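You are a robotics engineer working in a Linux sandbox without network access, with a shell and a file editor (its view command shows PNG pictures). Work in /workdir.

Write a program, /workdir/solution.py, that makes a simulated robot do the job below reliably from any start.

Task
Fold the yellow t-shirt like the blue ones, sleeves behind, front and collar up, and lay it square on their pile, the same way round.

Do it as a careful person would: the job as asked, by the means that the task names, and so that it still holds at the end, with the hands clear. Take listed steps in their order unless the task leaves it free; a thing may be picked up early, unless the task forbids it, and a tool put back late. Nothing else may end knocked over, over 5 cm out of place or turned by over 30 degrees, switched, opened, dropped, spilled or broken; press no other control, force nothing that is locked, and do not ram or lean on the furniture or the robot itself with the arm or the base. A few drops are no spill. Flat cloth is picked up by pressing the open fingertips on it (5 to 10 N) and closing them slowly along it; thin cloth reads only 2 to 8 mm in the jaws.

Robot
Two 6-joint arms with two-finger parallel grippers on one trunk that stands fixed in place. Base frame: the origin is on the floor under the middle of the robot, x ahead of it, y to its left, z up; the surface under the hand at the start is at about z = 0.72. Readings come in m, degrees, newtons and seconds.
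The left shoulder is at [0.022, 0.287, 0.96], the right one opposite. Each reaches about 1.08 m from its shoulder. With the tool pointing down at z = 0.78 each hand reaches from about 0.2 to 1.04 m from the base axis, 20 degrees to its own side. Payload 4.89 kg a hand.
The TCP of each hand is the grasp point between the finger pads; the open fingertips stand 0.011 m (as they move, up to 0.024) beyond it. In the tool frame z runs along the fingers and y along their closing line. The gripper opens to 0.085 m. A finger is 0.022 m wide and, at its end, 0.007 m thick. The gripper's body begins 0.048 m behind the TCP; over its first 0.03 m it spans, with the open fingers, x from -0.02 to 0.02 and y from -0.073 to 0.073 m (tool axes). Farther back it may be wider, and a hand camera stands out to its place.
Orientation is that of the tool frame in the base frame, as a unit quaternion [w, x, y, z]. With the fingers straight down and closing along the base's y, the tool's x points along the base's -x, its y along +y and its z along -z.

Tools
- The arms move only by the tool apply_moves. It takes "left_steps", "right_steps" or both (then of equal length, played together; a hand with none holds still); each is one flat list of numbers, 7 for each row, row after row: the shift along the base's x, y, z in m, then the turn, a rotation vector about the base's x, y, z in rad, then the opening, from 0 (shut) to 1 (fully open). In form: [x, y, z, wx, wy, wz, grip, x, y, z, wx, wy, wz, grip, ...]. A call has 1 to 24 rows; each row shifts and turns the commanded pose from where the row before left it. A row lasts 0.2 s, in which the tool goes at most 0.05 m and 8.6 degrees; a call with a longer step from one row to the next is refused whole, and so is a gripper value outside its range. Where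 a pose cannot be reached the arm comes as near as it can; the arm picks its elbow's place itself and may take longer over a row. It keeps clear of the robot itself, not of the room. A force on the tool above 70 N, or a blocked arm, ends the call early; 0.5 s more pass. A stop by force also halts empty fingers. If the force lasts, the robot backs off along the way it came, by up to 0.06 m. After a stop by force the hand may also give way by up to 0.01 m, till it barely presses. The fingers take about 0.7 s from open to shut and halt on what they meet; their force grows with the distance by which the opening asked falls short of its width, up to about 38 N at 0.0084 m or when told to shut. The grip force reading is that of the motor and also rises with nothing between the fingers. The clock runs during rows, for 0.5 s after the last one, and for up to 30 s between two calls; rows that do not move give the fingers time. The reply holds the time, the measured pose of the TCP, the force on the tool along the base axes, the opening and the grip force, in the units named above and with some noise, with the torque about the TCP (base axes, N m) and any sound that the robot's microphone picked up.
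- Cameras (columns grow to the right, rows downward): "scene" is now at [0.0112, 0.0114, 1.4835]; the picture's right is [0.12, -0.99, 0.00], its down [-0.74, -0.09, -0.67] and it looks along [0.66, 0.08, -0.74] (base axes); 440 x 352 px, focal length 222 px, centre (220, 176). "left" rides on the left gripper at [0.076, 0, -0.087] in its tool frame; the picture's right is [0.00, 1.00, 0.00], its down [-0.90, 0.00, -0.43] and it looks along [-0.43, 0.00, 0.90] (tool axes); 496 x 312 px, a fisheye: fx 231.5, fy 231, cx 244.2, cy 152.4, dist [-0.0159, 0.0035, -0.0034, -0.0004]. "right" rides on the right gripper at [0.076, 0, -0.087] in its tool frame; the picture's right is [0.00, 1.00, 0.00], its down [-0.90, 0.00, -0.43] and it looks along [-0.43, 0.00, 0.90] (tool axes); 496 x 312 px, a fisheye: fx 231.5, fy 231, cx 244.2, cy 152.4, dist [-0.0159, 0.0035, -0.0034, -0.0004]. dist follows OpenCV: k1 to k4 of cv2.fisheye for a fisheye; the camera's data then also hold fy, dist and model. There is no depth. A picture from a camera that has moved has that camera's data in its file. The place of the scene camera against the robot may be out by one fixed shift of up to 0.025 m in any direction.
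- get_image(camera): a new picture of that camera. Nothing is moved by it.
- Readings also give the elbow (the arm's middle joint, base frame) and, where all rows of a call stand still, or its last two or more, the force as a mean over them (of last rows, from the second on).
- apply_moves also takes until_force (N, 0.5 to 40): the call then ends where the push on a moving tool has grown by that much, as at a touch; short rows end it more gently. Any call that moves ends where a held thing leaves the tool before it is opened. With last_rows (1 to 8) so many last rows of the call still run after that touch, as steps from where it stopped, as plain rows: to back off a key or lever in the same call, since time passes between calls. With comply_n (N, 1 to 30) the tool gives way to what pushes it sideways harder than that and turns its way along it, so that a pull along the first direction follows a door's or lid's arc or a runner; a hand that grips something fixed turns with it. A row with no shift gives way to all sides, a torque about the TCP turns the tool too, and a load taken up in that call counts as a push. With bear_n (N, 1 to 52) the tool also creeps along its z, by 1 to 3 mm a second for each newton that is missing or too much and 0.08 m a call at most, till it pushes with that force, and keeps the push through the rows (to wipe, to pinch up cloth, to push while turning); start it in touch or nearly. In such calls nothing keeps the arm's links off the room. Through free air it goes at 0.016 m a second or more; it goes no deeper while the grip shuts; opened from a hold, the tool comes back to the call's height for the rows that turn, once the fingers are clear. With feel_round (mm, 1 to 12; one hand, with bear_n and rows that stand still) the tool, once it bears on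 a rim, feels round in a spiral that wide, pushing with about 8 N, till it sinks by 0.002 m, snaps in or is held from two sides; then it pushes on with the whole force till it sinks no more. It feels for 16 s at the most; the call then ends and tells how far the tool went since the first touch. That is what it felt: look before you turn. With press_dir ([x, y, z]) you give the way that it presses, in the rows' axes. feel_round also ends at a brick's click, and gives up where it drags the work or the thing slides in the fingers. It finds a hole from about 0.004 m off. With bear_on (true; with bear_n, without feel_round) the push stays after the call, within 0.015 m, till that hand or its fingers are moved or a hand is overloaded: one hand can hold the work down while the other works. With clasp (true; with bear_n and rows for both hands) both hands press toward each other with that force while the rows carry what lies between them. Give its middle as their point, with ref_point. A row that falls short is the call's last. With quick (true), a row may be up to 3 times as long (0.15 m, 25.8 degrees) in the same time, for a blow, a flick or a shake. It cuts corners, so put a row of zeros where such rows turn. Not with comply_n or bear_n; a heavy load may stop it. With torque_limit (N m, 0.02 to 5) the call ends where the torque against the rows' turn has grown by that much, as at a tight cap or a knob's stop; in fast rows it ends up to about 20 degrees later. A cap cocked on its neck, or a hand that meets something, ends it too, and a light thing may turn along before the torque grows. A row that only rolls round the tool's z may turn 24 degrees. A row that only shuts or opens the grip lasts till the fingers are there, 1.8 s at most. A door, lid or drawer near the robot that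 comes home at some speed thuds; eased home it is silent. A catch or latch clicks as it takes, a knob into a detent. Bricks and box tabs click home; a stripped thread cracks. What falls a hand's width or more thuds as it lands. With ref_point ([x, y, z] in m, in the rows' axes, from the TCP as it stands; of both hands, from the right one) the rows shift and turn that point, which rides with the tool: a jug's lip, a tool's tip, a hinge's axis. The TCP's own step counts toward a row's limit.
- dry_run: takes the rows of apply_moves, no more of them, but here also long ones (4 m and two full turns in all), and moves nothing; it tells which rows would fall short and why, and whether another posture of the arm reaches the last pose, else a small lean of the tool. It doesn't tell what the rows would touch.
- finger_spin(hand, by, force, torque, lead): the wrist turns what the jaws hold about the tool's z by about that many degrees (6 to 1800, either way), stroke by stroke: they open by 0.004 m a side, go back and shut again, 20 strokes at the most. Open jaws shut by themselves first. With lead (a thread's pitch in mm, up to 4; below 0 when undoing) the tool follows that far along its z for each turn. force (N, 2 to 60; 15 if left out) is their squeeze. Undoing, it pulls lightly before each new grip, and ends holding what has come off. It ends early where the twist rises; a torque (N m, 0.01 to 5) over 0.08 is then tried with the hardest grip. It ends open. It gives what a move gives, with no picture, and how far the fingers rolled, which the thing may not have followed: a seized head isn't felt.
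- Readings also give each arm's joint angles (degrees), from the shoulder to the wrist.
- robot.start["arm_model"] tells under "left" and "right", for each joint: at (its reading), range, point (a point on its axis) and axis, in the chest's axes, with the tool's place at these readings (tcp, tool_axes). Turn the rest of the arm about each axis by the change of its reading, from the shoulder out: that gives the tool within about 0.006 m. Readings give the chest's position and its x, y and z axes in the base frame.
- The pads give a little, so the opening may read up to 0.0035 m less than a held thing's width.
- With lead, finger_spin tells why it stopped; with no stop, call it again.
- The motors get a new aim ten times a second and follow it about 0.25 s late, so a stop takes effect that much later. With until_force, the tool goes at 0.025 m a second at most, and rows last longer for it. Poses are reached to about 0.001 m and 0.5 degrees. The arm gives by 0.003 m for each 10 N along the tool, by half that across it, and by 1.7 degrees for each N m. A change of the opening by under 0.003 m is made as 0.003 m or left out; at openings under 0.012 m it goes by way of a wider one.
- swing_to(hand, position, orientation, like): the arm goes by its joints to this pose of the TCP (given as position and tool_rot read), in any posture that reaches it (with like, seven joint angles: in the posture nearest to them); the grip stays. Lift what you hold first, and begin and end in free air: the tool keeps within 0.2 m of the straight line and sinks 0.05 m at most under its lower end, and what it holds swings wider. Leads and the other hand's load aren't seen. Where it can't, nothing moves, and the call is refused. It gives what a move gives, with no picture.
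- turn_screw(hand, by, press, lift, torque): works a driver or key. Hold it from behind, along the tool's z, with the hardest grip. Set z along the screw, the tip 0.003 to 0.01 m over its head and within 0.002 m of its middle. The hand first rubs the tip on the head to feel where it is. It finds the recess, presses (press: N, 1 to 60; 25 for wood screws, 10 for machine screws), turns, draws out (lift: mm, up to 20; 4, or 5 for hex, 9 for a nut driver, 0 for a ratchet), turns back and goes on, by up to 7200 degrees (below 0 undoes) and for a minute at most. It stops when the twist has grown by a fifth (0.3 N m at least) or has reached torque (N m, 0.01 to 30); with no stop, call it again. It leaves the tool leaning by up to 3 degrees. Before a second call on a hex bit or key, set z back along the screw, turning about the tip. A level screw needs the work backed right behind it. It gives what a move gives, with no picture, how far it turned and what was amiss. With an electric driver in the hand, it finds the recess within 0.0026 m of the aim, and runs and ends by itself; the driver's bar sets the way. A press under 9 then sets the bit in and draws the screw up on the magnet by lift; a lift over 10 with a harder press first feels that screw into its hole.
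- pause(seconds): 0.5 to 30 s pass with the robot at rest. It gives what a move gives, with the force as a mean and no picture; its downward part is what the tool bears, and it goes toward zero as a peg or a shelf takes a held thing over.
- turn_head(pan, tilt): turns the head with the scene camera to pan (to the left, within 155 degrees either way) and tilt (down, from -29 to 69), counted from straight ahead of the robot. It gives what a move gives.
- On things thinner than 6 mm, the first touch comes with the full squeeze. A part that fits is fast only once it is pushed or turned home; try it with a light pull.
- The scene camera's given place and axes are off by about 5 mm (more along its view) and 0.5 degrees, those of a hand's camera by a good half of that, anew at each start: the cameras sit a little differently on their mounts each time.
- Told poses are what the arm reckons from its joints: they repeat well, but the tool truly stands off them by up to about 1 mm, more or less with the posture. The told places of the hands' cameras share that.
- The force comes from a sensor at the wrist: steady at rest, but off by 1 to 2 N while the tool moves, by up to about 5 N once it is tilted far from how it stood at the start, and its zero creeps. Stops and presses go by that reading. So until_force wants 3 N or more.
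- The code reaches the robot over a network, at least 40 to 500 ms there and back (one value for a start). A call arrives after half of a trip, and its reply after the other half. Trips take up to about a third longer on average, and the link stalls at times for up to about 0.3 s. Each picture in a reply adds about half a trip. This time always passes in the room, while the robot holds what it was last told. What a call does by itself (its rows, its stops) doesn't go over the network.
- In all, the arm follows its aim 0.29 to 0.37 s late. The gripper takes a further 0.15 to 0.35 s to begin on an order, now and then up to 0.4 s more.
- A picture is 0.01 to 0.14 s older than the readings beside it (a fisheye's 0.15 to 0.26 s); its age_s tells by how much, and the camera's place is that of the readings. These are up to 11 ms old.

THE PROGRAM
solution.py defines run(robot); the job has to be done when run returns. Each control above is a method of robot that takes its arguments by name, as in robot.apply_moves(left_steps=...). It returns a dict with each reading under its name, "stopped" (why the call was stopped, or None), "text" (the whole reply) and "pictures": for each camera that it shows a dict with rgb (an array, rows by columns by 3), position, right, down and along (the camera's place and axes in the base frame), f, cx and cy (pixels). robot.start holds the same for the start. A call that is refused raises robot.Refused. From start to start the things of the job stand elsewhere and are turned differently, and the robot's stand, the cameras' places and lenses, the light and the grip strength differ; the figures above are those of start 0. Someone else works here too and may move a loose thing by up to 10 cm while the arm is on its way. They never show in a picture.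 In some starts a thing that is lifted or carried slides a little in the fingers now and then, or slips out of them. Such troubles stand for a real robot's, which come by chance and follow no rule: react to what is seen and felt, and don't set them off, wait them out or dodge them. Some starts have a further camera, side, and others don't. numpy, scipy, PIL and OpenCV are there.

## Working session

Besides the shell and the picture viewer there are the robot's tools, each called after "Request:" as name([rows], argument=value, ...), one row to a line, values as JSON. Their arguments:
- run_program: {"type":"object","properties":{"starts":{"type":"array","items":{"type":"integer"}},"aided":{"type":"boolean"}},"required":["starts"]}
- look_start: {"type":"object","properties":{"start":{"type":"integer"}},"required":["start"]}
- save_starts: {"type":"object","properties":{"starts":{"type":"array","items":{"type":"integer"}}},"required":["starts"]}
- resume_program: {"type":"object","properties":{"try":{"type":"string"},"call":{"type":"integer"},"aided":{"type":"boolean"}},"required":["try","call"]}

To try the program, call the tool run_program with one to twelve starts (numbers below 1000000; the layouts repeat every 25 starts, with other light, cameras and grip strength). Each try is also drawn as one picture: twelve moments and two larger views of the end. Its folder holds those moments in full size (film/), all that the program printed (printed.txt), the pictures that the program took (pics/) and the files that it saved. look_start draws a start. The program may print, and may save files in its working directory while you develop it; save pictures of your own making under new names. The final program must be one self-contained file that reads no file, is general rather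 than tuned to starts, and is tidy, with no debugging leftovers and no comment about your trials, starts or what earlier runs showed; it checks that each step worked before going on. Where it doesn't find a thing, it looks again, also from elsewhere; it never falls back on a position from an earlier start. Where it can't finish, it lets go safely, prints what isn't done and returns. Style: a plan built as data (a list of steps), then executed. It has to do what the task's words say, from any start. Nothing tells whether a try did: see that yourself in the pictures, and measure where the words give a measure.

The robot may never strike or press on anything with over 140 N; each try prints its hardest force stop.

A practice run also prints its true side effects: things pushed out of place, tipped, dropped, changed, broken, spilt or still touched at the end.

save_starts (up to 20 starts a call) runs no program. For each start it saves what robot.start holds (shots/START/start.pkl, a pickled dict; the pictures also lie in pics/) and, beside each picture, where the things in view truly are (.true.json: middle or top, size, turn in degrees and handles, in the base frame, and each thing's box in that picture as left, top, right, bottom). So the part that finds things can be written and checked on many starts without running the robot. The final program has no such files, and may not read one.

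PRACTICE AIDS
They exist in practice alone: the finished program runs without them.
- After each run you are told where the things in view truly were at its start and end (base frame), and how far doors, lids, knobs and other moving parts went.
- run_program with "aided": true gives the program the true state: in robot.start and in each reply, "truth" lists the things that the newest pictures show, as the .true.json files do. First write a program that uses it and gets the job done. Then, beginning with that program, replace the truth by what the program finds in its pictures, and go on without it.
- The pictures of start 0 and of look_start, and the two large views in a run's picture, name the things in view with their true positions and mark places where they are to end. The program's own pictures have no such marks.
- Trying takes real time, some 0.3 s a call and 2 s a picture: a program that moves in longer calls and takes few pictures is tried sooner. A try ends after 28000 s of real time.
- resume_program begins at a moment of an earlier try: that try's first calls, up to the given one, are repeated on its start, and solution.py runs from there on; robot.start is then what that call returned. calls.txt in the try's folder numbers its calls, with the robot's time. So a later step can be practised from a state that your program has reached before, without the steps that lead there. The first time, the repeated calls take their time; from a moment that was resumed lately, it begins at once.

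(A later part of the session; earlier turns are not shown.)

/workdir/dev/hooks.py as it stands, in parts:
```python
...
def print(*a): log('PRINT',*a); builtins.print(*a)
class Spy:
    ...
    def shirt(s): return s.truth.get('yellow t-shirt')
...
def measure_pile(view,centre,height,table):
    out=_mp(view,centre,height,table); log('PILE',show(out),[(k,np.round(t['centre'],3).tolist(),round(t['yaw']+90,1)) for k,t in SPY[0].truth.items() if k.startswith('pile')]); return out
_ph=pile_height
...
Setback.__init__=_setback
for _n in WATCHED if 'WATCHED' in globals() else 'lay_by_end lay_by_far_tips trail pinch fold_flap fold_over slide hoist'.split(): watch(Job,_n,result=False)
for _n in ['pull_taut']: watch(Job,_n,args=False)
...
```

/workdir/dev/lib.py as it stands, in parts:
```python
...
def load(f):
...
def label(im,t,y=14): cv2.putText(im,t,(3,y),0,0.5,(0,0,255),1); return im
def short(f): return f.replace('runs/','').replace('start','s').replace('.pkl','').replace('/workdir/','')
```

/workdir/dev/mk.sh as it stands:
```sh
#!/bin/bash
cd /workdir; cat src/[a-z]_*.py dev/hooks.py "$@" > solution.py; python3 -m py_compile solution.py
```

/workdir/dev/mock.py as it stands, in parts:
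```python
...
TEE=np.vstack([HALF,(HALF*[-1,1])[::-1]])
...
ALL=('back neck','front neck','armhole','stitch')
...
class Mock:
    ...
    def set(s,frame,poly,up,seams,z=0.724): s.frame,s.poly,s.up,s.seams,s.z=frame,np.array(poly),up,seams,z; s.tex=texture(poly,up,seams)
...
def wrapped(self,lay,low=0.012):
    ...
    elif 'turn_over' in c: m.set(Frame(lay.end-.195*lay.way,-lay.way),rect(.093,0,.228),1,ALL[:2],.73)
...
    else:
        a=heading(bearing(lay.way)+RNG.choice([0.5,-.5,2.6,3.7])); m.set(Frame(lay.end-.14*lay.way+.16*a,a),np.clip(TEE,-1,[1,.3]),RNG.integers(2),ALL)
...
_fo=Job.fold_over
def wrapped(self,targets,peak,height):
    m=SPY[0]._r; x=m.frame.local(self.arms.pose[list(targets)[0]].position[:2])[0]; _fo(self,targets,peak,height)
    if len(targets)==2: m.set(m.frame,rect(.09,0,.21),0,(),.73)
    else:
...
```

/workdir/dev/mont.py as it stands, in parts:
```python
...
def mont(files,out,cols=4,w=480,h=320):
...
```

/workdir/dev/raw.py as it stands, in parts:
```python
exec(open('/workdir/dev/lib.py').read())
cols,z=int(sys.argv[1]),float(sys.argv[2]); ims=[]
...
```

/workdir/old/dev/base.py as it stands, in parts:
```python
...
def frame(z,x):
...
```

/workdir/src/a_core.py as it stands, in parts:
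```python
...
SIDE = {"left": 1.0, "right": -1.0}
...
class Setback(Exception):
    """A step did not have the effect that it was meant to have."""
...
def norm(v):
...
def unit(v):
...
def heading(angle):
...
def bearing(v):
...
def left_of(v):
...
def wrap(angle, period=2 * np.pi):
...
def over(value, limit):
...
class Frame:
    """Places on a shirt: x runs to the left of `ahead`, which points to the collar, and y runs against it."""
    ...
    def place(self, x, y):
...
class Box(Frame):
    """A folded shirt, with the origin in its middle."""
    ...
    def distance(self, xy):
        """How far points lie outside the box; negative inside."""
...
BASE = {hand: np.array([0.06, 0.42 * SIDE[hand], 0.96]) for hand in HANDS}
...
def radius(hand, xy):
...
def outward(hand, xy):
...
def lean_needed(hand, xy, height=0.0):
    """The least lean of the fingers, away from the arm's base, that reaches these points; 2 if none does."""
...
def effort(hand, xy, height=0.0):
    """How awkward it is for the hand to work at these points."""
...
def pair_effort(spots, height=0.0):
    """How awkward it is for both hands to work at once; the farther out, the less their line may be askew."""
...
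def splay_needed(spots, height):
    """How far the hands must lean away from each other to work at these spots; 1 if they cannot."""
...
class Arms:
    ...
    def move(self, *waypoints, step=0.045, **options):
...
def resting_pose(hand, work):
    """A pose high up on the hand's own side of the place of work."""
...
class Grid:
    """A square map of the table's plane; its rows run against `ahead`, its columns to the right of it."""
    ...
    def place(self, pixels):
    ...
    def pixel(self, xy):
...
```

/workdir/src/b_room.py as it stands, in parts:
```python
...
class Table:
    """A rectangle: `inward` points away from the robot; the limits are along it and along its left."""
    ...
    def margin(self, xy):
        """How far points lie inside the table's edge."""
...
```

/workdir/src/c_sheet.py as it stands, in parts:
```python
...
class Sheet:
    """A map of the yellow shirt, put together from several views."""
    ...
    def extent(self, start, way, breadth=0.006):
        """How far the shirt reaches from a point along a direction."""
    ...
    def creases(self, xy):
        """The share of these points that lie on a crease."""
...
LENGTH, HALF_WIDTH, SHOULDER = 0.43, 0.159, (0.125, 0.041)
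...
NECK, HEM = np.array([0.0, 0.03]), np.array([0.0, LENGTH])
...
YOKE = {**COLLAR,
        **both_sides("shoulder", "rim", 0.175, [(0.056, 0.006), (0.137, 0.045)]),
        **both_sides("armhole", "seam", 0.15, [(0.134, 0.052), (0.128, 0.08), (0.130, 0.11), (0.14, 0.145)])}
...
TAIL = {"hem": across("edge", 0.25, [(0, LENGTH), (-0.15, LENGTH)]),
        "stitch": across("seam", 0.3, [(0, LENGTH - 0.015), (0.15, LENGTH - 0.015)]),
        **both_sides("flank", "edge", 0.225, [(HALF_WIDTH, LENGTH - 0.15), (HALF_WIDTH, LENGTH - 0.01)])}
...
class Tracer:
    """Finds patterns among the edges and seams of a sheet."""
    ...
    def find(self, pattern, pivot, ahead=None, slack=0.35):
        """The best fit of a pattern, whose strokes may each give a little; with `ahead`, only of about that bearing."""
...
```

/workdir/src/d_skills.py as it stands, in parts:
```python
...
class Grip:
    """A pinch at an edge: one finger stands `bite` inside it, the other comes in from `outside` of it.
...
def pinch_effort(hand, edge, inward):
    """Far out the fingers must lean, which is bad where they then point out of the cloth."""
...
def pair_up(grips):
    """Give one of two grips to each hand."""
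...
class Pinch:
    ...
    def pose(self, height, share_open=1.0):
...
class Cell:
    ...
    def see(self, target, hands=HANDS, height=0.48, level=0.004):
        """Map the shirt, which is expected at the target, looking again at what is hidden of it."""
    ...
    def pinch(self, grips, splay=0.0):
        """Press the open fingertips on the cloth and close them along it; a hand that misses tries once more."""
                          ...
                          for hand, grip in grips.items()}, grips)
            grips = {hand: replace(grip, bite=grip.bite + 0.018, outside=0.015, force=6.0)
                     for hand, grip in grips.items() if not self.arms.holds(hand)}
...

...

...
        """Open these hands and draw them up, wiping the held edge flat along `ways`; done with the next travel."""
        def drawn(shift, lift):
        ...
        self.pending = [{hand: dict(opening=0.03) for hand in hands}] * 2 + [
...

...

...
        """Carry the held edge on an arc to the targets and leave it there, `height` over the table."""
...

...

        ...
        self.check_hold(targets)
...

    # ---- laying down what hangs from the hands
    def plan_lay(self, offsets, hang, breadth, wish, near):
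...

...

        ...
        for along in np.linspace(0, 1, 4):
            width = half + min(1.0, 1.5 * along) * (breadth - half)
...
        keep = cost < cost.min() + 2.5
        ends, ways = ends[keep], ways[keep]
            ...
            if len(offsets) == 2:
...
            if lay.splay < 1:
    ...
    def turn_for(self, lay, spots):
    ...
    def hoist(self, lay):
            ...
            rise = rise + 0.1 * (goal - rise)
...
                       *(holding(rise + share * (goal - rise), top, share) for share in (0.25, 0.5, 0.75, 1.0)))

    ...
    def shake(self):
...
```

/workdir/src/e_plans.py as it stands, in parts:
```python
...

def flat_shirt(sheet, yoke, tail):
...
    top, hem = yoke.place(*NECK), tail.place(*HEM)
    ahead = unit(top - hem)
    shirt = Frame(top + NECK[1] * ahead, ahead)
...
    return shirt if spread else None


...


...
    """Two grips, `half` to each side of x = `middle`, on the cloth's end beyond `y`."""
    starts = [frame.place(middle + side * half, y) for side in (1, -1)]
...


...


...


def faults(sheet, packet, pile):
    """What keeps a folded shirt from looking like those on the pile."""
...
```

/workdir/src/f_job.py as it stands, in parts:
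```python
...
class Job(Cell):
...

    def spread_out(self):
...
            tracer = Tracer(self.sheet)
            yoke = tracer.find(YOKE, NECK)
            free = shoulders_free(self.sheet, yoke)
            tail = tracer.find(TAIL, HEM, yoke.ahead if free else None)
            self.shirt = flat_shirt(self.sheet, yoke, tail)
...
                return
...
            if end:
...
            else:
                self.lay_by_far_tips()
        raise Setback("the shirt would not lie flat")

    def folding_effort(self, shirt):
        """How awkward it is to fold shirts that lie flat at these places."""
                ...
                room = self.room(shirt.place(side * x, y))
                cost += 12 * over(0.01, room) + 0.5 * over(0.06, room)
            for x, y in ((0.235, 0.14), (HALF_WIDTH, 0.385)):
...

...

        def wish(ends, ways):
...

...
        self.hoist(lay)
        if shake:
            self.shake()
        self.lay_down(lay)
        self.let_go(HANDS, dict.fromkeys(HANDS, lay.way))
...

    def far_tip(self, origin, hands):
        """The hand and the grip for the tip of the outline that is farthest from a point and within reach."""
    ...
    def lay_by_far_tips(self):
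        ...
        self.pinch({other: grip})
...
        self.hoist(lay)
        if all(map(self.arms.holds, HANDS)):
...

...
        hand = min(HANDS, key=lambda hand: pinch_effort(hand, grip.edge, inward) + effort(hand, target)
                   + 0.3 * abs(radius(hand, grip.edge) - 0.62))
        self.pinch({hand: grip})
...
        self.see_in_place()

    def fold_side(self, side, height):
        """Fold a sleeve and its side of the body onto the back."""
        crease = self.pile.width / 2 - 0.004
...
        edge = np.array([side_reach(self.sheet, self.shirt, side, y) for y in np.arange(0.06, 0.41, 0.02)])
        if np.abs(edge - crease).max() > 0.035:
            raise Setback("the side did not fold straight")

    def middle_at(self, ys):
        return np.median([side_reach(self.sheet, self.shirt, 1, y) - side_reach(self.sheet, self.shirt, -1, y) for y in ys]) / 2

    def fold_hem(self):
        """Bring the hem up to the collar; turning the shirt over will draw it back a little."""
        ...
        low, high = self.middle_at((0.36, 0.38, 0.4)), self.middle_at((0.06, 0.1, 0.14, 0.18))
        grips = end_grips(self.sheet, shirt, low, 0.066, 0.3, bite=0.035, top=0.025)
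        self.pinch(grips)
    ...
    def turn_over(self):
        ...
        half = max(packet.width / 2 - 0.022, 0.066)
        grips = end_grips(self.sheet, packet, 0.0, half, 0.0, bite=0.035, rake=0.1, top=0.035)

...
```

```bash
cd /workdir && cat > dev/t_flat.py <<'EOF'
exec(open('/workdir/dev/lib.py').read())
for f in sys.argv[1:]:
    d=load(f); sheet=Sheet(d['views'],d['centre'],d['table'],d['level'])
    if sheet.area<0.11: continue
    tr=Tracer(sheet); yoke=tr.find(YOKE,NECK); tail=tr.find(TAIL,HEM,yoke.ahead)
    top, hem = yoke.place(*NECK), tail.place(*HEM); ahead = unit(top - hem); shirt = Frame(top + NECK[1] * ahead, ahead)
    panel = shirt.place(*np.meshgrid(np.linspace(-0.1, 0.1, 40), np.linspace(0.04, 0.39, 70)))
    print('%-22s'%short(f).replace('lay_by_','')[4:],'y%.2f'%yoke.score,' '.join('%.0f'%(10*v) for v in yoke.strokes.values()),'| t%.2f'%tail.score,' '.join('%.0f'%(10*v) for v in tail.strokes.values()),'| L%.3f'%norm(shirt.origin-hem),'ang %d %d'%tuple(np.degrees(wrap(bearing(m.ahead)-bearing(ahead))) for m in (yoke,tail)),'cr %.3f'%sheet.creases(panel),
      'fl',*[' '.join('%3.0f'%(1000*side_reach(sheet,shirt,s,y)) for y in (0.13,0.24,0.32,0.4))+' /' for s in (1,-1)])
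EOF
python3 dev/t_flat.py runs/023_start{0,1,2,3,4,5,6,8,9,10,11}/v0[3-9]*.pkl
```

```text
s0/v04_shoulders       y0.47 6 6 1 6 2 0 7 | t0.74 8 6 9 7 | L0.341 ang 10 -9 cr 0.006 fl 123 143 124   0 / 164 165 160   0 /
s0/v05_hem             y0.78 9 5 0 7 9 8 9 | t0.74 8 6 9 8 | L0.426 ang 0 0 cr 0.000 fl 228 156 156 152 / 174 152 152 150 /
s0/v06_shoulders       y0.53 8 8 -0 7 2 6 1 | t0.70 8 6 6 9 | L0.383 ang -11 -4 cr 0.002 fl 173 145 145   0 / 218 163 161   0 /
s0/v07_hem             y0.81 8 6 0 9 8 9 9 | t0.81 9 7 9 8 | L0.426 ang -1 0 cr 0.006 fl 186 156 156 158 / 182 154 154 151 /
s0/v08_shoulders       y0.47 5 5 -0 7 2 9 1 | t0.79 9 7 8 8 | L0.386 ang -10 0 cr 0.002 fl 203 159 155   0 / 191 154 155   0 /
s0/v09_hem             y0.80 9 5 0 6 9 10 9 | t0.86 9 8 10 8 | L0.430 ang 0 0 cr 0.000 fl 192 156 154 156 / 182 156 158 154 /
s1/v04_hem             y0.82 9 6 1 8 9 8 8 | t0.68 8 4 9 7 | L0.386 ang 0 1 cr 0.020 fl 187 156 155 152 / 233 156 151   0 /
s1/v05_shoulders       y0.77 8 7 1 8 7 9 7 | t0.89 9 9 9 9 | L0.427 ang -1 0 cr 0.030 fl 227 158 159 158 / 199 159 160 159 /
s1/v06_shoulders       y0.65 9 5 0 7 4 10 5 | t0.83 9 7 9 9 | L0.423 ang -3 0 cr 0.011 fl 236 161 162 163 / 212 160 159 158 /
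s1/v07_hem             y0.86 9 8 0 8 9 9 8 | t0.79 8 8 8 7 | L0.431 ang 1 -1 cr 0.000 fl 173 159 158 159 / 204 162 161 152 /
s1/v08_shoulders       y0.79 9 8 2 8 8 6 6 | t0.86 8 8 9 9 | L0.422 ang 1 -1 cr 0.009 fl 201 158 157 155 / 199 165 165 160 /
s1/v09_shoulders       y0.71 9 7 2 8 7 5 5 | t0.81 8 8 8 9 | L0.422 ang 1 -1 cr 0.018 fl 214 162 162 159 / 206 164 164 162 /
s2/v04_hem             y0.82 9 5 4 9 9 8 5 | t0.70 7 8 9 4 | L0.386 ang 1 1 cr 0.033 fl 204 159 160 154 / 170 151 145 134 /
s2/v05_shoulders       y0.76 8 6 1 9 8 6 7 | t0.72 8 6 6 8 | L0.426 ang -1 0 cr 0.000 fl 190 154 154 157 / 202 156 158 157 /
s2/v06_shoulders       y0.52 4 6 2 2 4 5 8 | t0.77 7 6 9 9 | L0.399 ang 6 -3 cr 0.000 fl 191 152 153   0 / 206 165 162 151 /
s2/v07_hem             y0.84 9 6 5 7 9 5 9 | t0.71 7 5 8 9 | L0.386 ang 4 -1 cr 0.016 fl 229 156 153   0 / 189 160 157   0 /
s2/v08_shoulders       y0.83 9 6 1 8 9 8 9 | t0.75 8 6 9 7 | L0.427 ang 0 -2 cr 0.000 fl 189 152 150 154 / 233 152 159 161 /
s2/v09_shoulders       y0.78 9 6 1 8 7 8 8 | t0.66 7 4 8 8 | L0.426 ang 0 0 cr 0.000 fl 201 156 155 158 / 233 158 159 156 /
s3/v04_hem             y0.72 8 7 0 8 9 9 2 | t0.68 8 6 8 4 | L0.378 ang -3 0 cr 0.012 fl 231 157 152   0 / 221 149 146   0 /
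s3/v05_shoulders       y0.55 6 1 0 8 6 8 5 | t0.85 9 8 7 9 | L0.422 ang -1 -1 cr 0.004 fl 207 152 149 150 / 219 158 155 155 /
s3/v06_hem             y0.83 9 7 1 9 9 8 8 | t0.74 7 6 8 9 | L0.422 ang 0 -2 cr 0.000 fl 190 152 150 150 / 182 160 158 158 /
s3/v07_shoulders       y0.45 5 6 -0 1 6 0 9 | t0.61 6 4 6 9 | L0.382 ang 8 -1 cr 0.001 fl 183 151 148   0 / 191 159 156   0 /
s3/v08_hem             y0.82 9 7 0 9 8 9 6 | t0.66 6 5 7 8 | L0.422 ang -1 2 cr 0.001 fl 193 157 155 153 / 181 150 149 147 /
s3/v09_shoulders       y0.48 5 3 -0 8 3 9 1 | t0.74 7 6 8 9 | L0.402 ang -6 0 cr 0.001 fl 200 155 153 148 / 199 153 153 148 /
s4/v04_shoulders       y0.58 5 2 0 9 4 9 7 | t0.68 7 6 7 7 | L0.426 ang -1 -1 cr 0.001 fl 225 154 153 149 / 188 153 153 155 /
s4/v05_hem             y0.77 8 5 1 9 9 6 9 | t0.80 8 7 10 8 | L0.430 ang -1 0 cr 0.001 fl 190 156 158 160 / 178 156 156 153 /
s4/v06_shoulders       y0.81 8 7 0 9 8 9 7 | t0.73 7 6 9 8 | L0.431 ang -1 0 cr 0.001 fl 205 158 156 157 / 199 154 153 155 /
s4/v07_shoulders       y0.58 7 6 0 5 4 9 3 | t0.76 7 7 9 8 | L0.412 ang -2 -1 cr 0.000 fl 199 155 153 154 / 205 158 157 157 /
s4/v08_hem             y0.75 8 5 0 7 9 8 8 | t0.76 8 6 9 8 | L0.426 ang 0 0 cr 0.003 fl 209 158 157 158 / 191 158 159 156 /
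s4/v09_shoulders       y0.59 9 8 1 8 4 0 5 | t0.38 7 1 9 0 | L0.339 ang 4 22 cr 0.002 fl 254 220 184 149 / 172 205 157   0 /
s5/v03_far_tips        y0.76 9 5 5 9 10 4 2 | t0.79 8 8 8 7 | L0.402 ang 0 3 cr 0.026 fl 223 160 161 158 / 223 154 151 146 /
s5/v04_shoulders       y0.71 8 6 1 8 9 6 6 | t0.36 6 1 6 2 | L0.417 ang -1 2 cr 0.007 fl 209 158 159 146 / 213 145 142 121 /
s5/v05_shoulders       y0.75 9 8 2 7 8 5 7 | t0.49 7 4 1 9 | L0.422 ang 3 -2 cr 0.000 fl 220 143 136 112 / 215 157 160 156 /
s5/v06_shoulders       y0.64 9 8 1 5 5 3 7 | t0.63 6 5 6 9 | L0.424 ang 1 -1 cr 0.003 fl 205 149 148 153 / 192 155 158 155 /
s5/v07_shoulders       y0.74 9 8 1 7 8 5 6 | t0.84 9 8 9 8 | L0.422 ang 4 -1 cr 0.011 fl 214 149 152 156 / 202 158 158 158 /
s5/v08_shoulders       y0.76 9 8 0 7 7 7 8 | t0.82 9 7 9 9 | L0.420 ang 4 -1 cr 0.016 fl 225 151 152 152 / 207 156 155 155 /
s5/v09_shoulders       y0.68 9 8 0 6 8 4 5 | t0.77 7 6 10 10 | L0.418 ang 2 0 cr 0.012 fl 228 154 155 156 / 207 153 153 153 /
s6/v04_hem             y0.66 8 6 0 8 9 7 1 | t0.75 8 7 6 9 | L0.386 ang -2 -1 cr 0.008 fl 238 157 149   0 / 208 156 155   0 /
s6/v05_shoulders       y0.44 6 2 -0 4 3 10 3 | t0.66 8 5 6 8 | L0.412 ang -2 -1 cr 0.000 fl 232 150 146 150 / 199 153 154 155 /
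s6/v08_hem             y0.80 9 5 0 9 10 9 7 | t0.72 9 7 7 5 | L0.386 ang 0 0 cr 0.014 fl 225 154 151   0 / 189 154 149 148 /
s6/v09_shoulders       y0.80 9 7 0 8 8 9 7 | t0.69 8 5 9 6 | L0.428 ang 0 0 cr 0.007 fl 207 157 154 153 / 213 153 151 150 /
s8/v07_shoulders       y0.70 8 5 1 9 8 1 9 | t0.59 8 7 8 0 | L0.430 ang -1 -8 cr 0.001 fl 199 139 143 151 / 211 148 146 145 /
s8/v08_shoulders       y0.72 9 4 0 9 7 7 8 | t0.80 9 7 8 8 | L0.422 ang 0 -2 cr 0.002 fl 208 148 150 150 / 176 158 160 160 /
s8/v09_shoulders       y0.72 9 5 1 7 8 6 8 | t0.73 9 6 7 8 | L0.422 ang 0 -2 cr 0.005 fl 202 148 148 148 / 182 156 156 156 /
s9/v06_shoulders       y0.66 7 7 1 7 8 2 8 | t0.62 7 7 5 5 | L0.426 ang -3 -6 cr 0.005 fl 191 140 140 139 / 207 159 158 158 /
s9/v07_shoulders       y0.76 8 6 0 8 8 8 7 | t0.67 8 8 7 3 | L0.428 ang -3 -3 cr 0.000 fl 199 146 150 149 / 201 154 151 160 /
s9/v08_shoulders       y0.49 2 2 1 9 3 6 6 | t0.72 7 7 7 7 | L0.427 ang -1 -4 cr 0.001 fl 199 145 148 149 / 205 158 159 158 /
s9/v09_hem             y0.92 9 6 6 8 9 7 9 | t0.69 7 8 6 7 | L0.397 ang 1 -1 cr 0.022 fl 236 155 150 150 / 225 156 152 143 /
s10/v04_refind_shirt   y0.86 9 8 1 9 9 7 9 | t0.72 8 5 9 8 | L0.433 ang 0 0 cr 0.000 fl 190 162 161 158 / 230 159 158 155 /
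s10/v05_shoulders      y0.77 7 7 1 6 8 8 9 | t0.85 8 9 8 9 | L0.438 ang 1 -1 cr 0.000 fl 191 159 158 160 / 199 160 160 162 /
s10/v06_shoulders      y0.75 8 8 -0 7 7 10 6 | t0.91 9 9 9 9 | L0.434 ang -1 0 cr 0.000 fl 208 160 161 161 / 201 161 161 162 /
s10/v07_shoulders      y0.76 8 8 0 6 7 9 8 | t0.88 9 9 9 9 | L0.434 ang 1 -1 cr 0.000 fl 199 158 159 160 / 199 163 162 163 /
s10/v08_shoulders      y0.69 8 6 0 6 7 8 7 | t0.91 9 9 9 9 | L0.436 ang 0 0 cr 0.000 fl 209 161 162 163 / 195 160 159 160 /
s10/v09_shoulders      y0.72 8 7 0 5 8 8 7 | t0.84 8 9 9 8 | L0.433 ang 0 -2 cr 0.000 fl 200 157 158 159 / 221 164 161 163 /
s11/v03_far_tips       y0.68 8 5 5 9 9 1 3 | t0.69 7 6 8 6 | L0.398 ang 1 1 cr 0.028 fl 226 162 164 150 / 214 158 156  54 /
s11/v04_shoulders      y0.66 7 6 1 8 9 5 4 | t0.45 7 1 4 7 | L0.411 ang 4 -2 cr 0.000 fl 206 147 144 117 / 201 159 158 157 /
s11/v05_shoulders      y0.70 9 6 1 7 8 4 6 | t0.84 9 7 8 9 | L0.418 ang 1 -1 cr 0.005 fl 205 144 153 156 / 195 164 165 161 /
s11/v06_shoulders      y0.54 5 0 0 5 9 9 4 | t0.77 8 5 9 9 | L0.408 ang 3 -3 cr 0.005 fl 204 148 155 158 / 193 169 165 158 /
s11/v07_hem            y0.79 9 4 1 8 9 8 8 | t0.76 8 6 9 8 | L0.426 ang 1 -1 cr 0.000 fl 176 152 152 149 / 230 162 160 157 /
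s11/v08_shoulders      y0.69 5 5 0 9 8 8 6 | t0.79 9 6 8 9 | L0.418 ang 0 0 cr 0.001 fl 183 154 157 159 / 219 155 154 151 /
s11/v09_shoulders      y0.59 6 0 0 9 8 5 8 | t0.70 6 6 9 8 | L0.415 ang 3 -2 cr 0.001 fl 175 147 149 149 / 226 163 162 159 /
```

```bash
cd /workdir && python3 - <<'EOF'
def sub(p,a,b,n=1):
    s=open(p).read(); assert s.count(a)>=1,(p,a); open(p,'w').write(s.replace(a,b))
def between(p,a,b,new):
    s=open(p).read(); i=s.index(a); j=s.index(b,i); open(p,'w').write(s[:i]+new+s[j:])
J,D,E='src/f_job.py','src/d_skills.py','src/e_plans.py'
between(J,'    def spread_out(self):','    def folding_effort','''    def spread_out(self):
        """Hang the shirt from one end and lay it down, till it lies flat and face down where it can be folded."""
        holds = [None, None]
        for _ in range(10):
            tracer = Tracer(self.sheet)
            yoke = tracer.find(YOKE, NECK)
            free = shoulders_free(self.sheet, yoke)
            tail = tracer.find(TAIL, HEM, yoke.ahead if free else None)
            self.shirt = flat_shirt(self.sheet, yoke, tail)
            if self.shirt and not face_up(yoke) and self.folding_effort(self.shirt) < (5.0 if holds[-1] else 2.5):
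                return
            ends = {"shoulders": free and shoulder_grips(yoke), "hem": tail.score > 0.6 and hem_grips(self.sheet, tail)}
            ends = {end: grips for end, grips in ends.items() if grips and can_take(grips) and holds[-2:] != [end, end]}
            end = min(ends, key=lambda end: sum(radius(hand, grip.edge) for hand, grip in ends[end].items()), default=None)
            holds.append(end)
            if end:
                self.lay_by_end(ends[end], end == "shoulders", shake=not free)
            else:
                self.lay_by_far_tips()
        raise Setback("the shirt would not lie flat")

''')
between(J,'    def lay_out(self','    def far_tip(self','''    def lay_by_end(self, grips, collar_first, shake):
        """Hang the shirt from both corners of one end, and lay it down with that end away from the robot."""
        spots = {hand: grip.spot for hand, grip in grips.items()}
        line = spots["left"] - spots["right"]
        half = norm(line) / 2 + 0.002 + 0.011 * abs(unit(line) @ grips["left"].inward)
        drop = 0.03 + SHOULDER[1] * collar_first

        def wish(ends, ways):
            return self.folding_effort(Frame(ends + drop * ways, ways) if collar_first else
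                                       Frame(ends - (LENGTH - drop) * ways, -ways))

        lay = self.plan_lay({hand: SIDE[hand] * half for hand in HANDS}, LENGTH - drop, HALF_WIDTH, wish, self.sheet.centre)
        self.pinch({hand: replace(grip, turn=self.turn_for(lay, spots)) for hand, grip in grips.items()})
        self.hoist(lay)
        if shake:
            self.shake()
        self.lay_down(lay)
        self.let_go(HANDS, dict.fromkeys(HANDS, lay.way))
        self.see(lay.end - 0.42 * lay.hang * lay.way)

''')
sub(J,'''        lay = self.plan_spread(norm(grip.spot - lay.end) - 0.01, 0.31, 0.2)
''','''        half = norm(grip.spot - lay.end) / 2 - 0.005
        lay = self.plan_lay({hand: SIDE[hand] * half for hand in HANDS}, 0.31, 0.2, lambda ends, ways: sum(
            effort(hand, ends - 0.26 * ways + 0.08 * outward(hand, ends - 0.26 * ways)) for hand in HANDS), self.sheet.centre)
''')
between(J,'    def fold_flap(self','    def middle_at','''    def fold_flap(self, side, y, crease, bite, height, curl=0.0):
        """Fold the cloth at one side over a crease along the shirt; `curl` more of it is rolled up at its edge."""
        inward, reach = -side * left_of(self.shirt.ahead), side_reach(self.sheet, self.shirt, side, y)
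        grip = Grip(self.shirt.place(side * reach, y), inward, bite, top=0.015 + min(curl, 0.02))
        flap = reach - bite - crease + min(curl / 4, 0.008)
        target = self.shirt.place(side * (crease - flap + 0.006), y + 0.008 * (y < 0.2))
        hand = min(HANDS, key=lambda hand: pinch_effort(hand, grip.edge, inward) + effort(hand, target)
                   + 0.3 * abs(radius(hand, grip.edge) - 0.62))
        self.pinch({hand: grip})
        self.fold_over({hand: target}, 0.55 * flap, height, 0.035 + 0.6 * curl)
        self.see_in_place()

    def fold_side(self, side, height):
        """Fold a sleeve and its side of the body onto the back."""
        crease = self.pile.width / 2 - 0.004
        self.fold_flap(side, 0.13, crease, 0.026, height, over(0.232, side_reach(self.sheet, self.shirt, side, 0.13)))
        if side_reach(self.sheet, self.shirt, side, 0.385) > crease + 0.012:
            self.fold_flap(side, 0.385, crease - 0.007, 0.02, 0.011)
        edge = np.array([side_reach(self.sheet, self.shirt, side, y) for y in np.arange(0.06, 0.41, 0.02)])
        if np.abs(edge - crease).max() > 0.035:
            raise Setback("the side did not fold straight")

''')
between(E,'def flat_shirt','def faults','''def flat_shirt(sheet, yoke, tail):
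    """The shirt's frame if its body lies spread out and smooth, else None."""
    top, hem = yoke.place(*NECK), tail.place(*HEM)
    ahead = unit(top - hem)
    shirt = Frame(top + NECK[1] * ahead, ahead)
    panel = shirt.place(*np.meshgrid(np.linspace(-0.1, 0.1, 40), np.linspace(0.04, 0.39, 70)))
    reach = np.array([[side_reach(sheet, shirt, side, y) for side in (1, -1)] for y in (0.13, 0.24, 0.32, 0.39)])
    spread = (yoke.score > 0.63 and yoke.strokes["collar"] > 0.6 and tail.score > 0.55
              and -0.016 < norm(shirt.origin - hem) - LENGTH < 0.025 and min(ahead @ yoke.ahead, ahead @ tail.ahead) > 0.985
              and sheet.creases(panel) < 0.022 and reach.min() > HALF_WIDTH - 0.024 and reach[0].min() > HALF_WIDTH + 0.008)
    return shirt if spread else None


def shoulder_grips(yoke):
    return pair_up([Grip(yoke.place(side * SHOULDER[0], SHOULDER[1]), -yoke.ahead) for side in (1, -1)])


def end_grips(sheet, frame, middle, half, y, **style):
    """Two grips, `half` to each side of x = `middle`, on the cloth's end beyond `y`."""
    starts = [frame.place(middle + side * half, y) for side in (1, -1)]
    return pair_up([Grip(start - sheet.extent(start, -frame.ahead) * frame.ahead, frame.ahead, **style) for start in starts])


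def hem_grips(sheet, tail):
    """Grips on the hem's corners: across the hem if it faces the robot, else from the sides."""
    if tail.ahead @ tail.place(*HEM) > 0:
        return end_grips(sheet, tail, 0.0, HALF_WIDTH - 0.026, LENGTH - 0.06)
    return pair_up([Grip(tail.place(side * HALF_WIDTH, LENGTH - 0.025), -side * left_of(tail.ahead)) for side in (1, -1)])


def can_take(grips):
    spots = {hand: grip.edge for hand, grip in grips.items()}
    return pair_effort(spots) < 1.6 and splay_needed(spots, 0.03) < 1


''')
between(J,'    def end_grips(self','    def fold_hem','')
sub(J,'self.end_grips(shirt, low, 0.066, 0.3, top=0.025)','end_grips(self.sheet, shirt, low, 0.066, 0.3, bite=0.035, top=0.025)')
sub(J,'self.end_grips(packet, 0.0, half, 0.0, rake=0.1, top=0.035)','end_grips(self.sheet, packet, 0.0, half, 0.0, bite=0.035, rake=0.1, top=0.035)')
sub(D,'def let_go(self, hands, ways=None):','def let_go(self, hands, ways=None, wipe=0.035):')
sub(D,'''{**drawn(0.035, 0.004), "step": 0.036}, {**drawn(0.045, 0.075), "step": 0.04}]''','''{**drawn(wipe, 0.004), "step": 0.036}, {**drawn(wipe + 0.01, 0.075), "step": 0.04}]''')
sub(D,'def fold_over(self, targets, peak, height):','def fold_over(self, targets, peak, height, wipe=0.035):')
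sub(D,'        self.let_go(targets, ways)\n','        self.let_go(targets, ways, wipe)\n')
sub(D,'''            for side in (-1, 1):
                width = half + min(1.0, 1.5 * along) * (breadth - half)
                room = self.room(ends - along * hang * ways + side * width * left_of(ways))
                cost += 12 * over(0.02, room) + 0.5 * over(0.07, room)
''','''            width = half + min(1.0, 1.5 * along) * (breadth - half)
            room = np.min([self.room(ends - along * hang * ways + side * width * left_of(ways))
                           for side in np.linspace(-1, 1, 5)], 0)
            cost += 18 * over(0.02, room) + 0.75 * over(0.07, room)
''')
sub(D,'''                lay.splay = max(splay_needed(lay.spots(), 0.02), splay_needed(lay.spots(lay.run), hang + 0.04))''',
'''                lay.splay = max(splay_needed(lay.spots(back), height)
                                for back, height in ((-0.05, 0.05), (0.0, 0.02), (lay.run, hang + 0.04)))''')
sub(D,'''        self.arms.move(holding(rise, 0.85 * top, 0.0),
''','''        aside = {hand: vars(max((resting_pose(hand, xy) for xy in (rise, goal, lay.end)), key=lambda pose: SIDE[hand] * pose.yaw))
                 for hand in HANDS if hand not in begin}
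        self.arms.move({**holding(rise, 0.85 * top, 0.0), **aside},
''')
sub(D,'bite=grip.bite + 0.012, outside=0.015, force=6.0','bite=grip.bite + 0.018, outside=0.015, force=6.0')
sub('dev/hooks.py','lay_by_shoulders lay_by_hem lay_by_far_tips','lay_by_end lay_by_far_tips')
sub('dev/hooks.py',"round(t.get('yaw_deg',t.get('turn',0))+90,1)","round(t['yaw']+90,1)")
sub('dev/mock.py',"""    elif 'lay_by_shoulders' in c: m.set(Frame(lay.end+.07*lay.way,lay.way),TEE,0,ALL)
""","""    elif 'lay_by_end' in c: m.set(Frame(lay.end+.07*lay.way,lay.way) if lay.hang<.38 else Frame(lay.end-.4*lay.way,-lay.way),np.clip(TEE,[-.2,-1],1),int(not m.up),ALL)
""")
EOF
echo "LIMIT=330" > dev/lim.py; dev/mk.sh dev/lim.py; (timeout 550 python3 dev/mock.py 0 3 7 9 11 2>&1 | tail -40 > /tmp/m1.txt & timeout 550 python3 dev/mock.py 1 12 21 2 4 2>&1 | tail -40 >/tmp/m2.txt; wait; cat /tmp/m1.txt /tmp/m2.txt); grep -h 'hoist Lay\|flat_shirt F' /tmp/mock/{3,7,11,21}/log.txt | cut -c1-170
```

```text
TypeError: wrapped() takes 4 positional arguments but 5 were given

t 121 calls 52
cpu 7
== start 7
Traceback (most recent call last):
  File "<string>", line 1711, in run
  File "<string>", line 1618, in run
  File "<string>", line 1676, in wrapped
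  File "<string>", line 1480, in fold_side
  File "<string>", line 1676, in wrapped
  File "<string>", line 1474, in fold_flap
TypeError: wrapped() takes 4 positional arguments but 5 were given

t 104 calls 43
cpu 5
== start 9
Traceback (most recent call last):
  File "<string>", line 1711, in run
  File "<string>", line 1618, in run
  File "<string>", line 1676, in wrapped
  File "<string>", line 1480, in fold_side
  File "<string>", line 1676, in wrapped
  File "<string>", line 1474, in fold_flap
TypeError: wrapped() takes 4 positional arguments but 5 were given

t 174 calls 69
cpu 8
== start 11
Traceback (most recent call last):
  File "<string>", line 1711, in run
  File "<string>", line 1618, in run
  File "<string>", line 1676, in wrapped
  File "<string>", line 1480, in fold_side
  File "<string>", line 1676, in wrapped
  File "<string>", line 1474, in fold_flap
TypeError: wrapped() takes 4 positional arguments but 5 were given

t 122 calls 52
cpu 5
== start 12
time limit
t 331 calls 118
cpu 12
== start 21
Traceback (most recent call last):
  File "<string>", line 1711, in run
  File "<string>", line 1618, in run
  File "<string>", line 1676, in wrapped
  File "<string>", line 1480, in fold_side
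  File "<string>", line 1676, in wrapped
  File "<string>", line 1474, in fold_flap
TypeError: wrapped() takes 4 positional arguments but 5 were given

t 104 calls 44
cpu 5
== start 2
Traceback (most recent call last):
  File "<string>", line 1711, in run
  File "<string>", line 1618, in run
  File "<string>", line 1676, in wrapped
  File "<string>", line 1480, in fold_side
  File "<string>", line 1676, in wrapped
  File "<string>", line 1474, in fold_flap
TypeError: wrapped() takes 4 positional arguments but 5 were given

t 122 calls 52
cpu 6
== start 4
Traceback (most recent call last):
  File "<string>", line 1711, in run
  File "<string>", line 1618, in run
  File "<string>", line 1676, in wrapped
  File "<string>", line 1480, in fold_side
  File "<string>", line 1676, in wrapped
  File "<string>", line 1474, in fold_flap
TypeError: wrapped() takes 4 positional arguments but 5 were given

t 98 calls 43
cpu 4
> [10 13s] hoist Lay(end=[0.688 0.213] way=[-0.208  0.978] run=0.470 hang=0.420 offsets={right:0.000} splay=0.000 cost=0.107) 
> [18 31s] hoist Lay(end=[ 0.787 -0.213] way=[ 0.105 -0.995] run=0.526 hang=0.470 offsets={right:0.000} splay=0.000 cost=0.361) 
> [25 51s] hoist Lay(end=[0.912 0.062] way=[1. 0.] run=0.347 hang=0.310 offsets={left:0.200 right:-0.200} splay=0. cost=0.091) 
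> [35 80s] hoist Lay(end=[0.938 0.062] way=[1. 0.] run=0.402 hang=0.359 offsets={left:0.127 right:-0.127} splay=0. cost=1.463) 
< flat_shirt F([1.008 0.061],0.0)
> [44 102s] hoist Lay(end=[0.938 0.013] way=[1. 0.] run=0.448 hang=0.400 offsets={left:0.135 right:-0.135} splay=0. cost=5.011) 
< flat_shirt F([0.536 0.011],180.0)
> [10 15s] hoist Lay(end=[0.612 0.138] way=[ 0.407 -0.914] run=0.470 hang=0.420 offsets={left:0.000} splay=0.000 cost=0.008) 
> [18 35s] hoist Lay(end=[0.438 0.613] way=[-0.407  0.914] run=0.526 hang=0.470 offsets={left:0.000} splay=0.000 cost=0.061) 
> [25 54s] hoist Lay(end=[0.787 0.338] way=[ 0.978 -0.208] run=0.347 hang=0.310 offsets={left:0.202 right:-0.202} splay=0. cost=0.688) 
> [35 84s] hoist Lay(end=[0.762 0.288] way=[ 0.951 -0.309] run=0.402 hang=0.359 offsets={left:0.127 right:-0.127} splay=0. cost=1.446) 
< flat_shirt F([0.831 0.264],-18.6)
> [10 14s] hoist Lay(end=[ 0.787 -0.062] way=[-0. -1.] run=0.470 hang=0.420 offsets={left:0.000} splay=0.000 cost=0.035) 
> [18 33s] hoist Lay(end=[0.738 0.463] way=[-0.105  0.995] run=0.526 hang=0.470 offsets={left:0.000} splay=0.000 cost=0.191) 
> [25 52s] hoist Lay(end=[0.912 0.163] way=[1. 0.] run=0.347 hang=0.310 offsets={left:0.202 right:-0.202} splay=0. cost=0.274) 
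> [35 81s] hoist Lay(end=[0.938 0.113] way=[ 0.951 -0.309] run=0.402 hang=0.359 offsets={left:0.127 right:-0.127} splay=0. cost=2.557) 
< flat_shirt F([1.006 0.089],-18.6)
> [44 103s] hoist Lay(end=[0.938 0.113] way=[1. 0.] run=0.448 hang=0.400 offsets={left:0.135 right:-0.135} splay=0. cost=5.626) 
< flat_shirt F([0.536 0.112],180.0)
> [10 15s] hoist Lay(end=[ 0.838 -0.013] way=[0.105 0.995] run=0.470 hang=0.420 offsets={right:0.000} splay=0.000 cost=0.009) 
> [18 35s] hoist Lay(end=[ 0.738 -0.438] way=[-0.105 -0.995] run=0.526 hang=0.470 offsets={right:0.000} splay=0.000 cost=0.186) 
> [26 56s] hoist Lay(end=[ 0.912 -0.062] way=[1. 0.] run=0.347 hang=0.310 offsets={left:0.202 right:-0.202} splay=0. cost=0.088) 
> [36 85s] hoist Lay(end=[ 0.963 -0.013] way=[1. 0.] run=0.402 hang=0.359 offsets={left:0.127 right:-0.127} splay=0. cost=0.944) 
< flat_shirt F([ 1.033 -0.014],0.0)
```

```bash
cd /workdir && python3 - <<'EOF'
def sub(p,a,b,n=1):
    s=open(p).read(); assert s.count(a)>=1,(p,a); open(p,'w').write(s.replace(a,b))
sub('dev/mock.py','def wrapped(self,targets,peak,height):','def wrapped(self,targets,peak,height,wipe=.035):')
sub('dev/mock.py','_fo(self,targets,peak,height)','_fo(self,targets,peak,height,wipe)')
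sub('src/f_job.py','cost += 12 * over(0.01, room) + 0.5 * over(0.06, room)','cost += 30 * over(0.01, room) + 0.5 * over(0.06, room)')
EOF
cat > dev/t_plan.py <<'EOF'
exec(open('/workdir/dev/lib.py').read())
import time
L=pickle.load(open('dev/layouts.pkl','rb'))
L[9]=dict(table=vars(Table(heading(np.radians(-45)),.48,1.225,-.8,.6)),pile=np.array([.148,-.877]),ahead=heading(np.radians(-59)))
L[7]=dict(table=vars(Table(heading(np.radians(45)),.427,1.18,-.84,.557)),pile=np.array([.9,.14]),ahead=heading(np.radians(59)))
L[10]=dict(table=vars(Table(heading(np.radians(45)),.48,1.23,-.85,.56)),pile=np.array([.878,.107]),ahead=heading(np.radians(40)))
L[12]['table'].update(right=-.65,left=.75)
if __name__=='__main__':
  print([(r,round(float(np.degrees(lean_needed('left',BASE['left'][:2]+[r,0]))))) for r in (.85,.88,.9,.93,.96,1.,1.03,1.06,1.09)])
  for n in sorted(L):
    d=L[n]; j=Job.__new__(Job); j.table=Table(**d['table']); j.pile=Box(d['pile'],d['ahead'],.18,.214,.042); o=[]; t=time.time()
    for hang,half,fr in ((.36,.127,lambda e,w:Frame(e+0.07*w,w)),(.4,.135,lambda e,w:Frame(e-0.4*w,-w))):
        lay=j.plan_lay({h:half*SIDE[h] for h in HANDS},hang,0.159,lambda e,w:j.folding_effort(fr(e,w)),np.array([.65,0])); f=fr(lay.end,lay.way)
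        o.append('%s %4d r%.2f c%.1f f%.1f room %.3f'%(lay.end.round(2),np.degrees(bearing(lay.way)),lay.run,lay.cost,j.folding_effort(f),min(j.room(f.place(s*x,y)) for s in (1,-1) for x,y in ((.05,0),(.137,.045),(.22,.12),(.159,.43)))))
    print(n,'%.2f'%j.table.near,' | '.join(o),'t%.1f'%(time.time()-t))
EOF
python3 dev/t_plan.py
```

```text
[(0.85, 0), (0.88, 0), (0.9, 0), (0.93, 6), (0.96, 13), (1.0, 23), (1.03, 33), (1.06, 49), (1.09, 115)]
0 0.48 [0.86 0.04]    0 r0.40 c0.2 f0.1 room 0.021 | [0.89 0.04]    0 r0.45 c1.3 f0.9 room 0.007 t0.4
1 0.43 [0.84 0.01]    0 r0.40 c0.0 f0.0 room 0.047 | [0.86 0.01]   -5 r0.45 c0.3 f0.2 room 0.029 t0.4
2 0.39 [ 0.84 -0.01]    0 r0.40 c0.0 f0.0 room 0.088 | [0.84 0.01]    0 r0.45 c0.0 f0.0 room 0.050 t0.5
3 0.58 [0.96 0.06]   -5 r0.40 c1.7 f1.0 room 0.006 | [0.99 0.01]    0 r0.45 c5.5 f4.6 room 0.006 t0.3
4 0.48 [0.86 0.01]    0 r0.40 c0.2 f0.1 room 0.025 | [0.89 0.01]    0 r0.45 c1.0 f0.8 room 0.010 t0.4
5 0.48 [0.86 0.01]    0 r0.40 c0.2 f0.1 room 0.020 | [0.89 0.01]    0 r0.45 c1.4 f1.1 room 0.005 t0.3
6 0.53 [ 0.91 -0.01]    0 r0.40 c0.4 f0.3 room 0.024 | [ 0.94 -0.01]    0 r0.45 c2.6 f2.2 room 0.010 t0.3
7 0.43 [0.76 0.29]  -18 r0.40 c1.5 f1.0 room -0.001 | [0.79 0.34]  -12 r0.45 c3.1 f2.4 room 0.003 t0.3
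8 0.53 [0.91 0.11]    0 r0.40 c0.6 f0.4 room 0.023 | [0.94 0.04]    0 r0.45 c2.9 f2.4 room 0.008 t0.3
9 0.48 [ 0.86 -0.26]   18 r0.40 c1.7 f1.1 room 0.010 | [ 0.89 -0.24]   18 r0.45 c4.3 f3.3 room -0.008 t0.2
10 0.48 [0.79 0.34]  -12 r0.40 c2.8 f1.7 room -0.014 | [0.79 0.34]  -12 r0.45 c5.9 f4.2 room -0.022 t0.3
11 0.58 [0.96 0.11]  -23 r0.40 c3.2 f1.9 room -0.014 | [0.96 0.11]  -23 r0.45 c6.1 f4.2 room -0.006 t0.2
12 0.48 [0.74 0.41]  -12 r0.40 c11.0 f7.9 room -0.101 | [0.86 0.16]  -41 r0.45 c10.7 f7.0 room 0.009 t0.2
13 0.43 [ 0.84 -0.01]    0 r0.40 c0.1 f0.0 room 0.043 | [ 0.86 -0.01]    0 r0.45 c0.2 f0.1 room 0.029 t0.4
14 0.48 [0.86 0.01]    0 r0.40 c0.2 f0.1 room 0.024 | [0.89 0.01]    0 r0.45 c1.1 f0.8 room 0.009 t0.4
15 0.48 [0.86 0.01]    0 r0.40 c0.2 f0.1 room 0.022 | [0.89 0.01]    0 r0.45 c1.1 f0.9 room 0.008 t0.4
17 0.53 [0.91 0.01]    0 r0.40 c0.4 f0.3 room 0.025 | [0.94 0.01]    0 r0.45 c2.6 f2.2 room 0.010 t0.3
18 0.48 [0.86 0.01]    0 r0.40 c0.2 f0.1 room 0.025 | [0.89 0.01]    0 r0.45 c1.0 f0.8 room 0.010 t0.4
19 0.48 [0.86 0.01]    0 r0.40 c0.2 f0.1 room 0.022 | [0.89 0.01]    0 r0.45 c1.2 f0.9 room 0.008 t0.4
20 0.53 [ 0.91 -0.01]    0 r0.40 c0.4 f0.3 room 0.018 | [ 0.94 -0.01]    0 r0.45 c3.1 f2.6 room 0.004 t0.5
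21 0.58 [0.96 0.01]    0 r0.40 c1.0 f0.5 room 0.022 | [0.99 0.01]    0 r0.45 c5.4 f4.5 room 0.007 t0.3
22 0.53 [0.91 0.01]    0 r0.40 c0.4 f0.3 room 0.018 | [0.94 0.01]    0 r0.45 c3.2 f2.6 room 0.003 t0.3
23 0.53 [0.91 0.01]    0 r0.40 c0.4 f0.3 room 0.020 | [0.94 0.01]    0 r0.45 c3.0 f2.4 room 0.006 t0.3
24 0.53 [ 0.91 -0.01]    0 r0.40 c0.4 f0.3 room 0.026 | [ 0.94 -0.01]    0 r0.45 c2.6 f2.2 room 0.012 t0.3
```

```bash
cd /workdir && python3 - <<'EOF'
__name__='x'
exec(open('dev/t_plan.py').read())
print(L[12]); ims=[]
for n in (12,10,7,9,11,3):
    d=L[n]; j=Job.__new__(Job); j.table=Table(**d['table']); j.pile=Box(d['pile'],d['ahead'],.18,.214,.042)
    g=Grid(np.array([.55,0.]),.9,.003); im=np.full((g.size,g.size,3),255,'u1'); im[j.table.margin(g.xy)>0]=200; im[j.pile.distance(g.xy)<0]=(220,160,100)
    P=lambda xy:tuple(g.pixel(np.array(xy[:2])).astype(int))
    for h in HANDS:
        for r in (.39,.9,1.0): cv2.circle(im,P(BASE[h]),int(r/.003),(0,150,0),1)
    H=np.array([(0,.012),(.046,0),(.137,.045),(.248,.108),(.203,.188),(.162,.176),(.159,.43),(0,.43)]); T=np.vstack([H,(H*[-1,1])[::-1]])
    for hang,half,fr,col in ((.36,.127,lambda e,w:Frame(e+0.07*w,w),(0,0,255)),(.4,.135,lambda e,w:Frame(e-0.4*w,-w),(255,0,255))):
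        lay=j.plan_lay({h:half*SIDE[h] for h in HANDS},hang,0.159,lambda e,w:j.folding_effort(fr(e,w)),np.array([.65,0])); f=fr(lay.end,lay.way)
        cv2.polylines(im,[g.pixel(f.place(*T.T)).astype(np.int32)],True,col,1)
    ims.append(label(im,str(n)))
mont(ims,'pics/a.png',3,600,600)
EOF
```

```text
{'heap': array([0.49 , 0.465]), 'table': {'inward': array([0.703, 0.711]), 'near': np.float64(0.47994481662091004), 'far': np.float64(1.2349448166209103), 'right': -0.65, 'left': 0.75}, 'pile': array([0.756, 0.297]), 'ahead': array([0.875, 0.485])}
```

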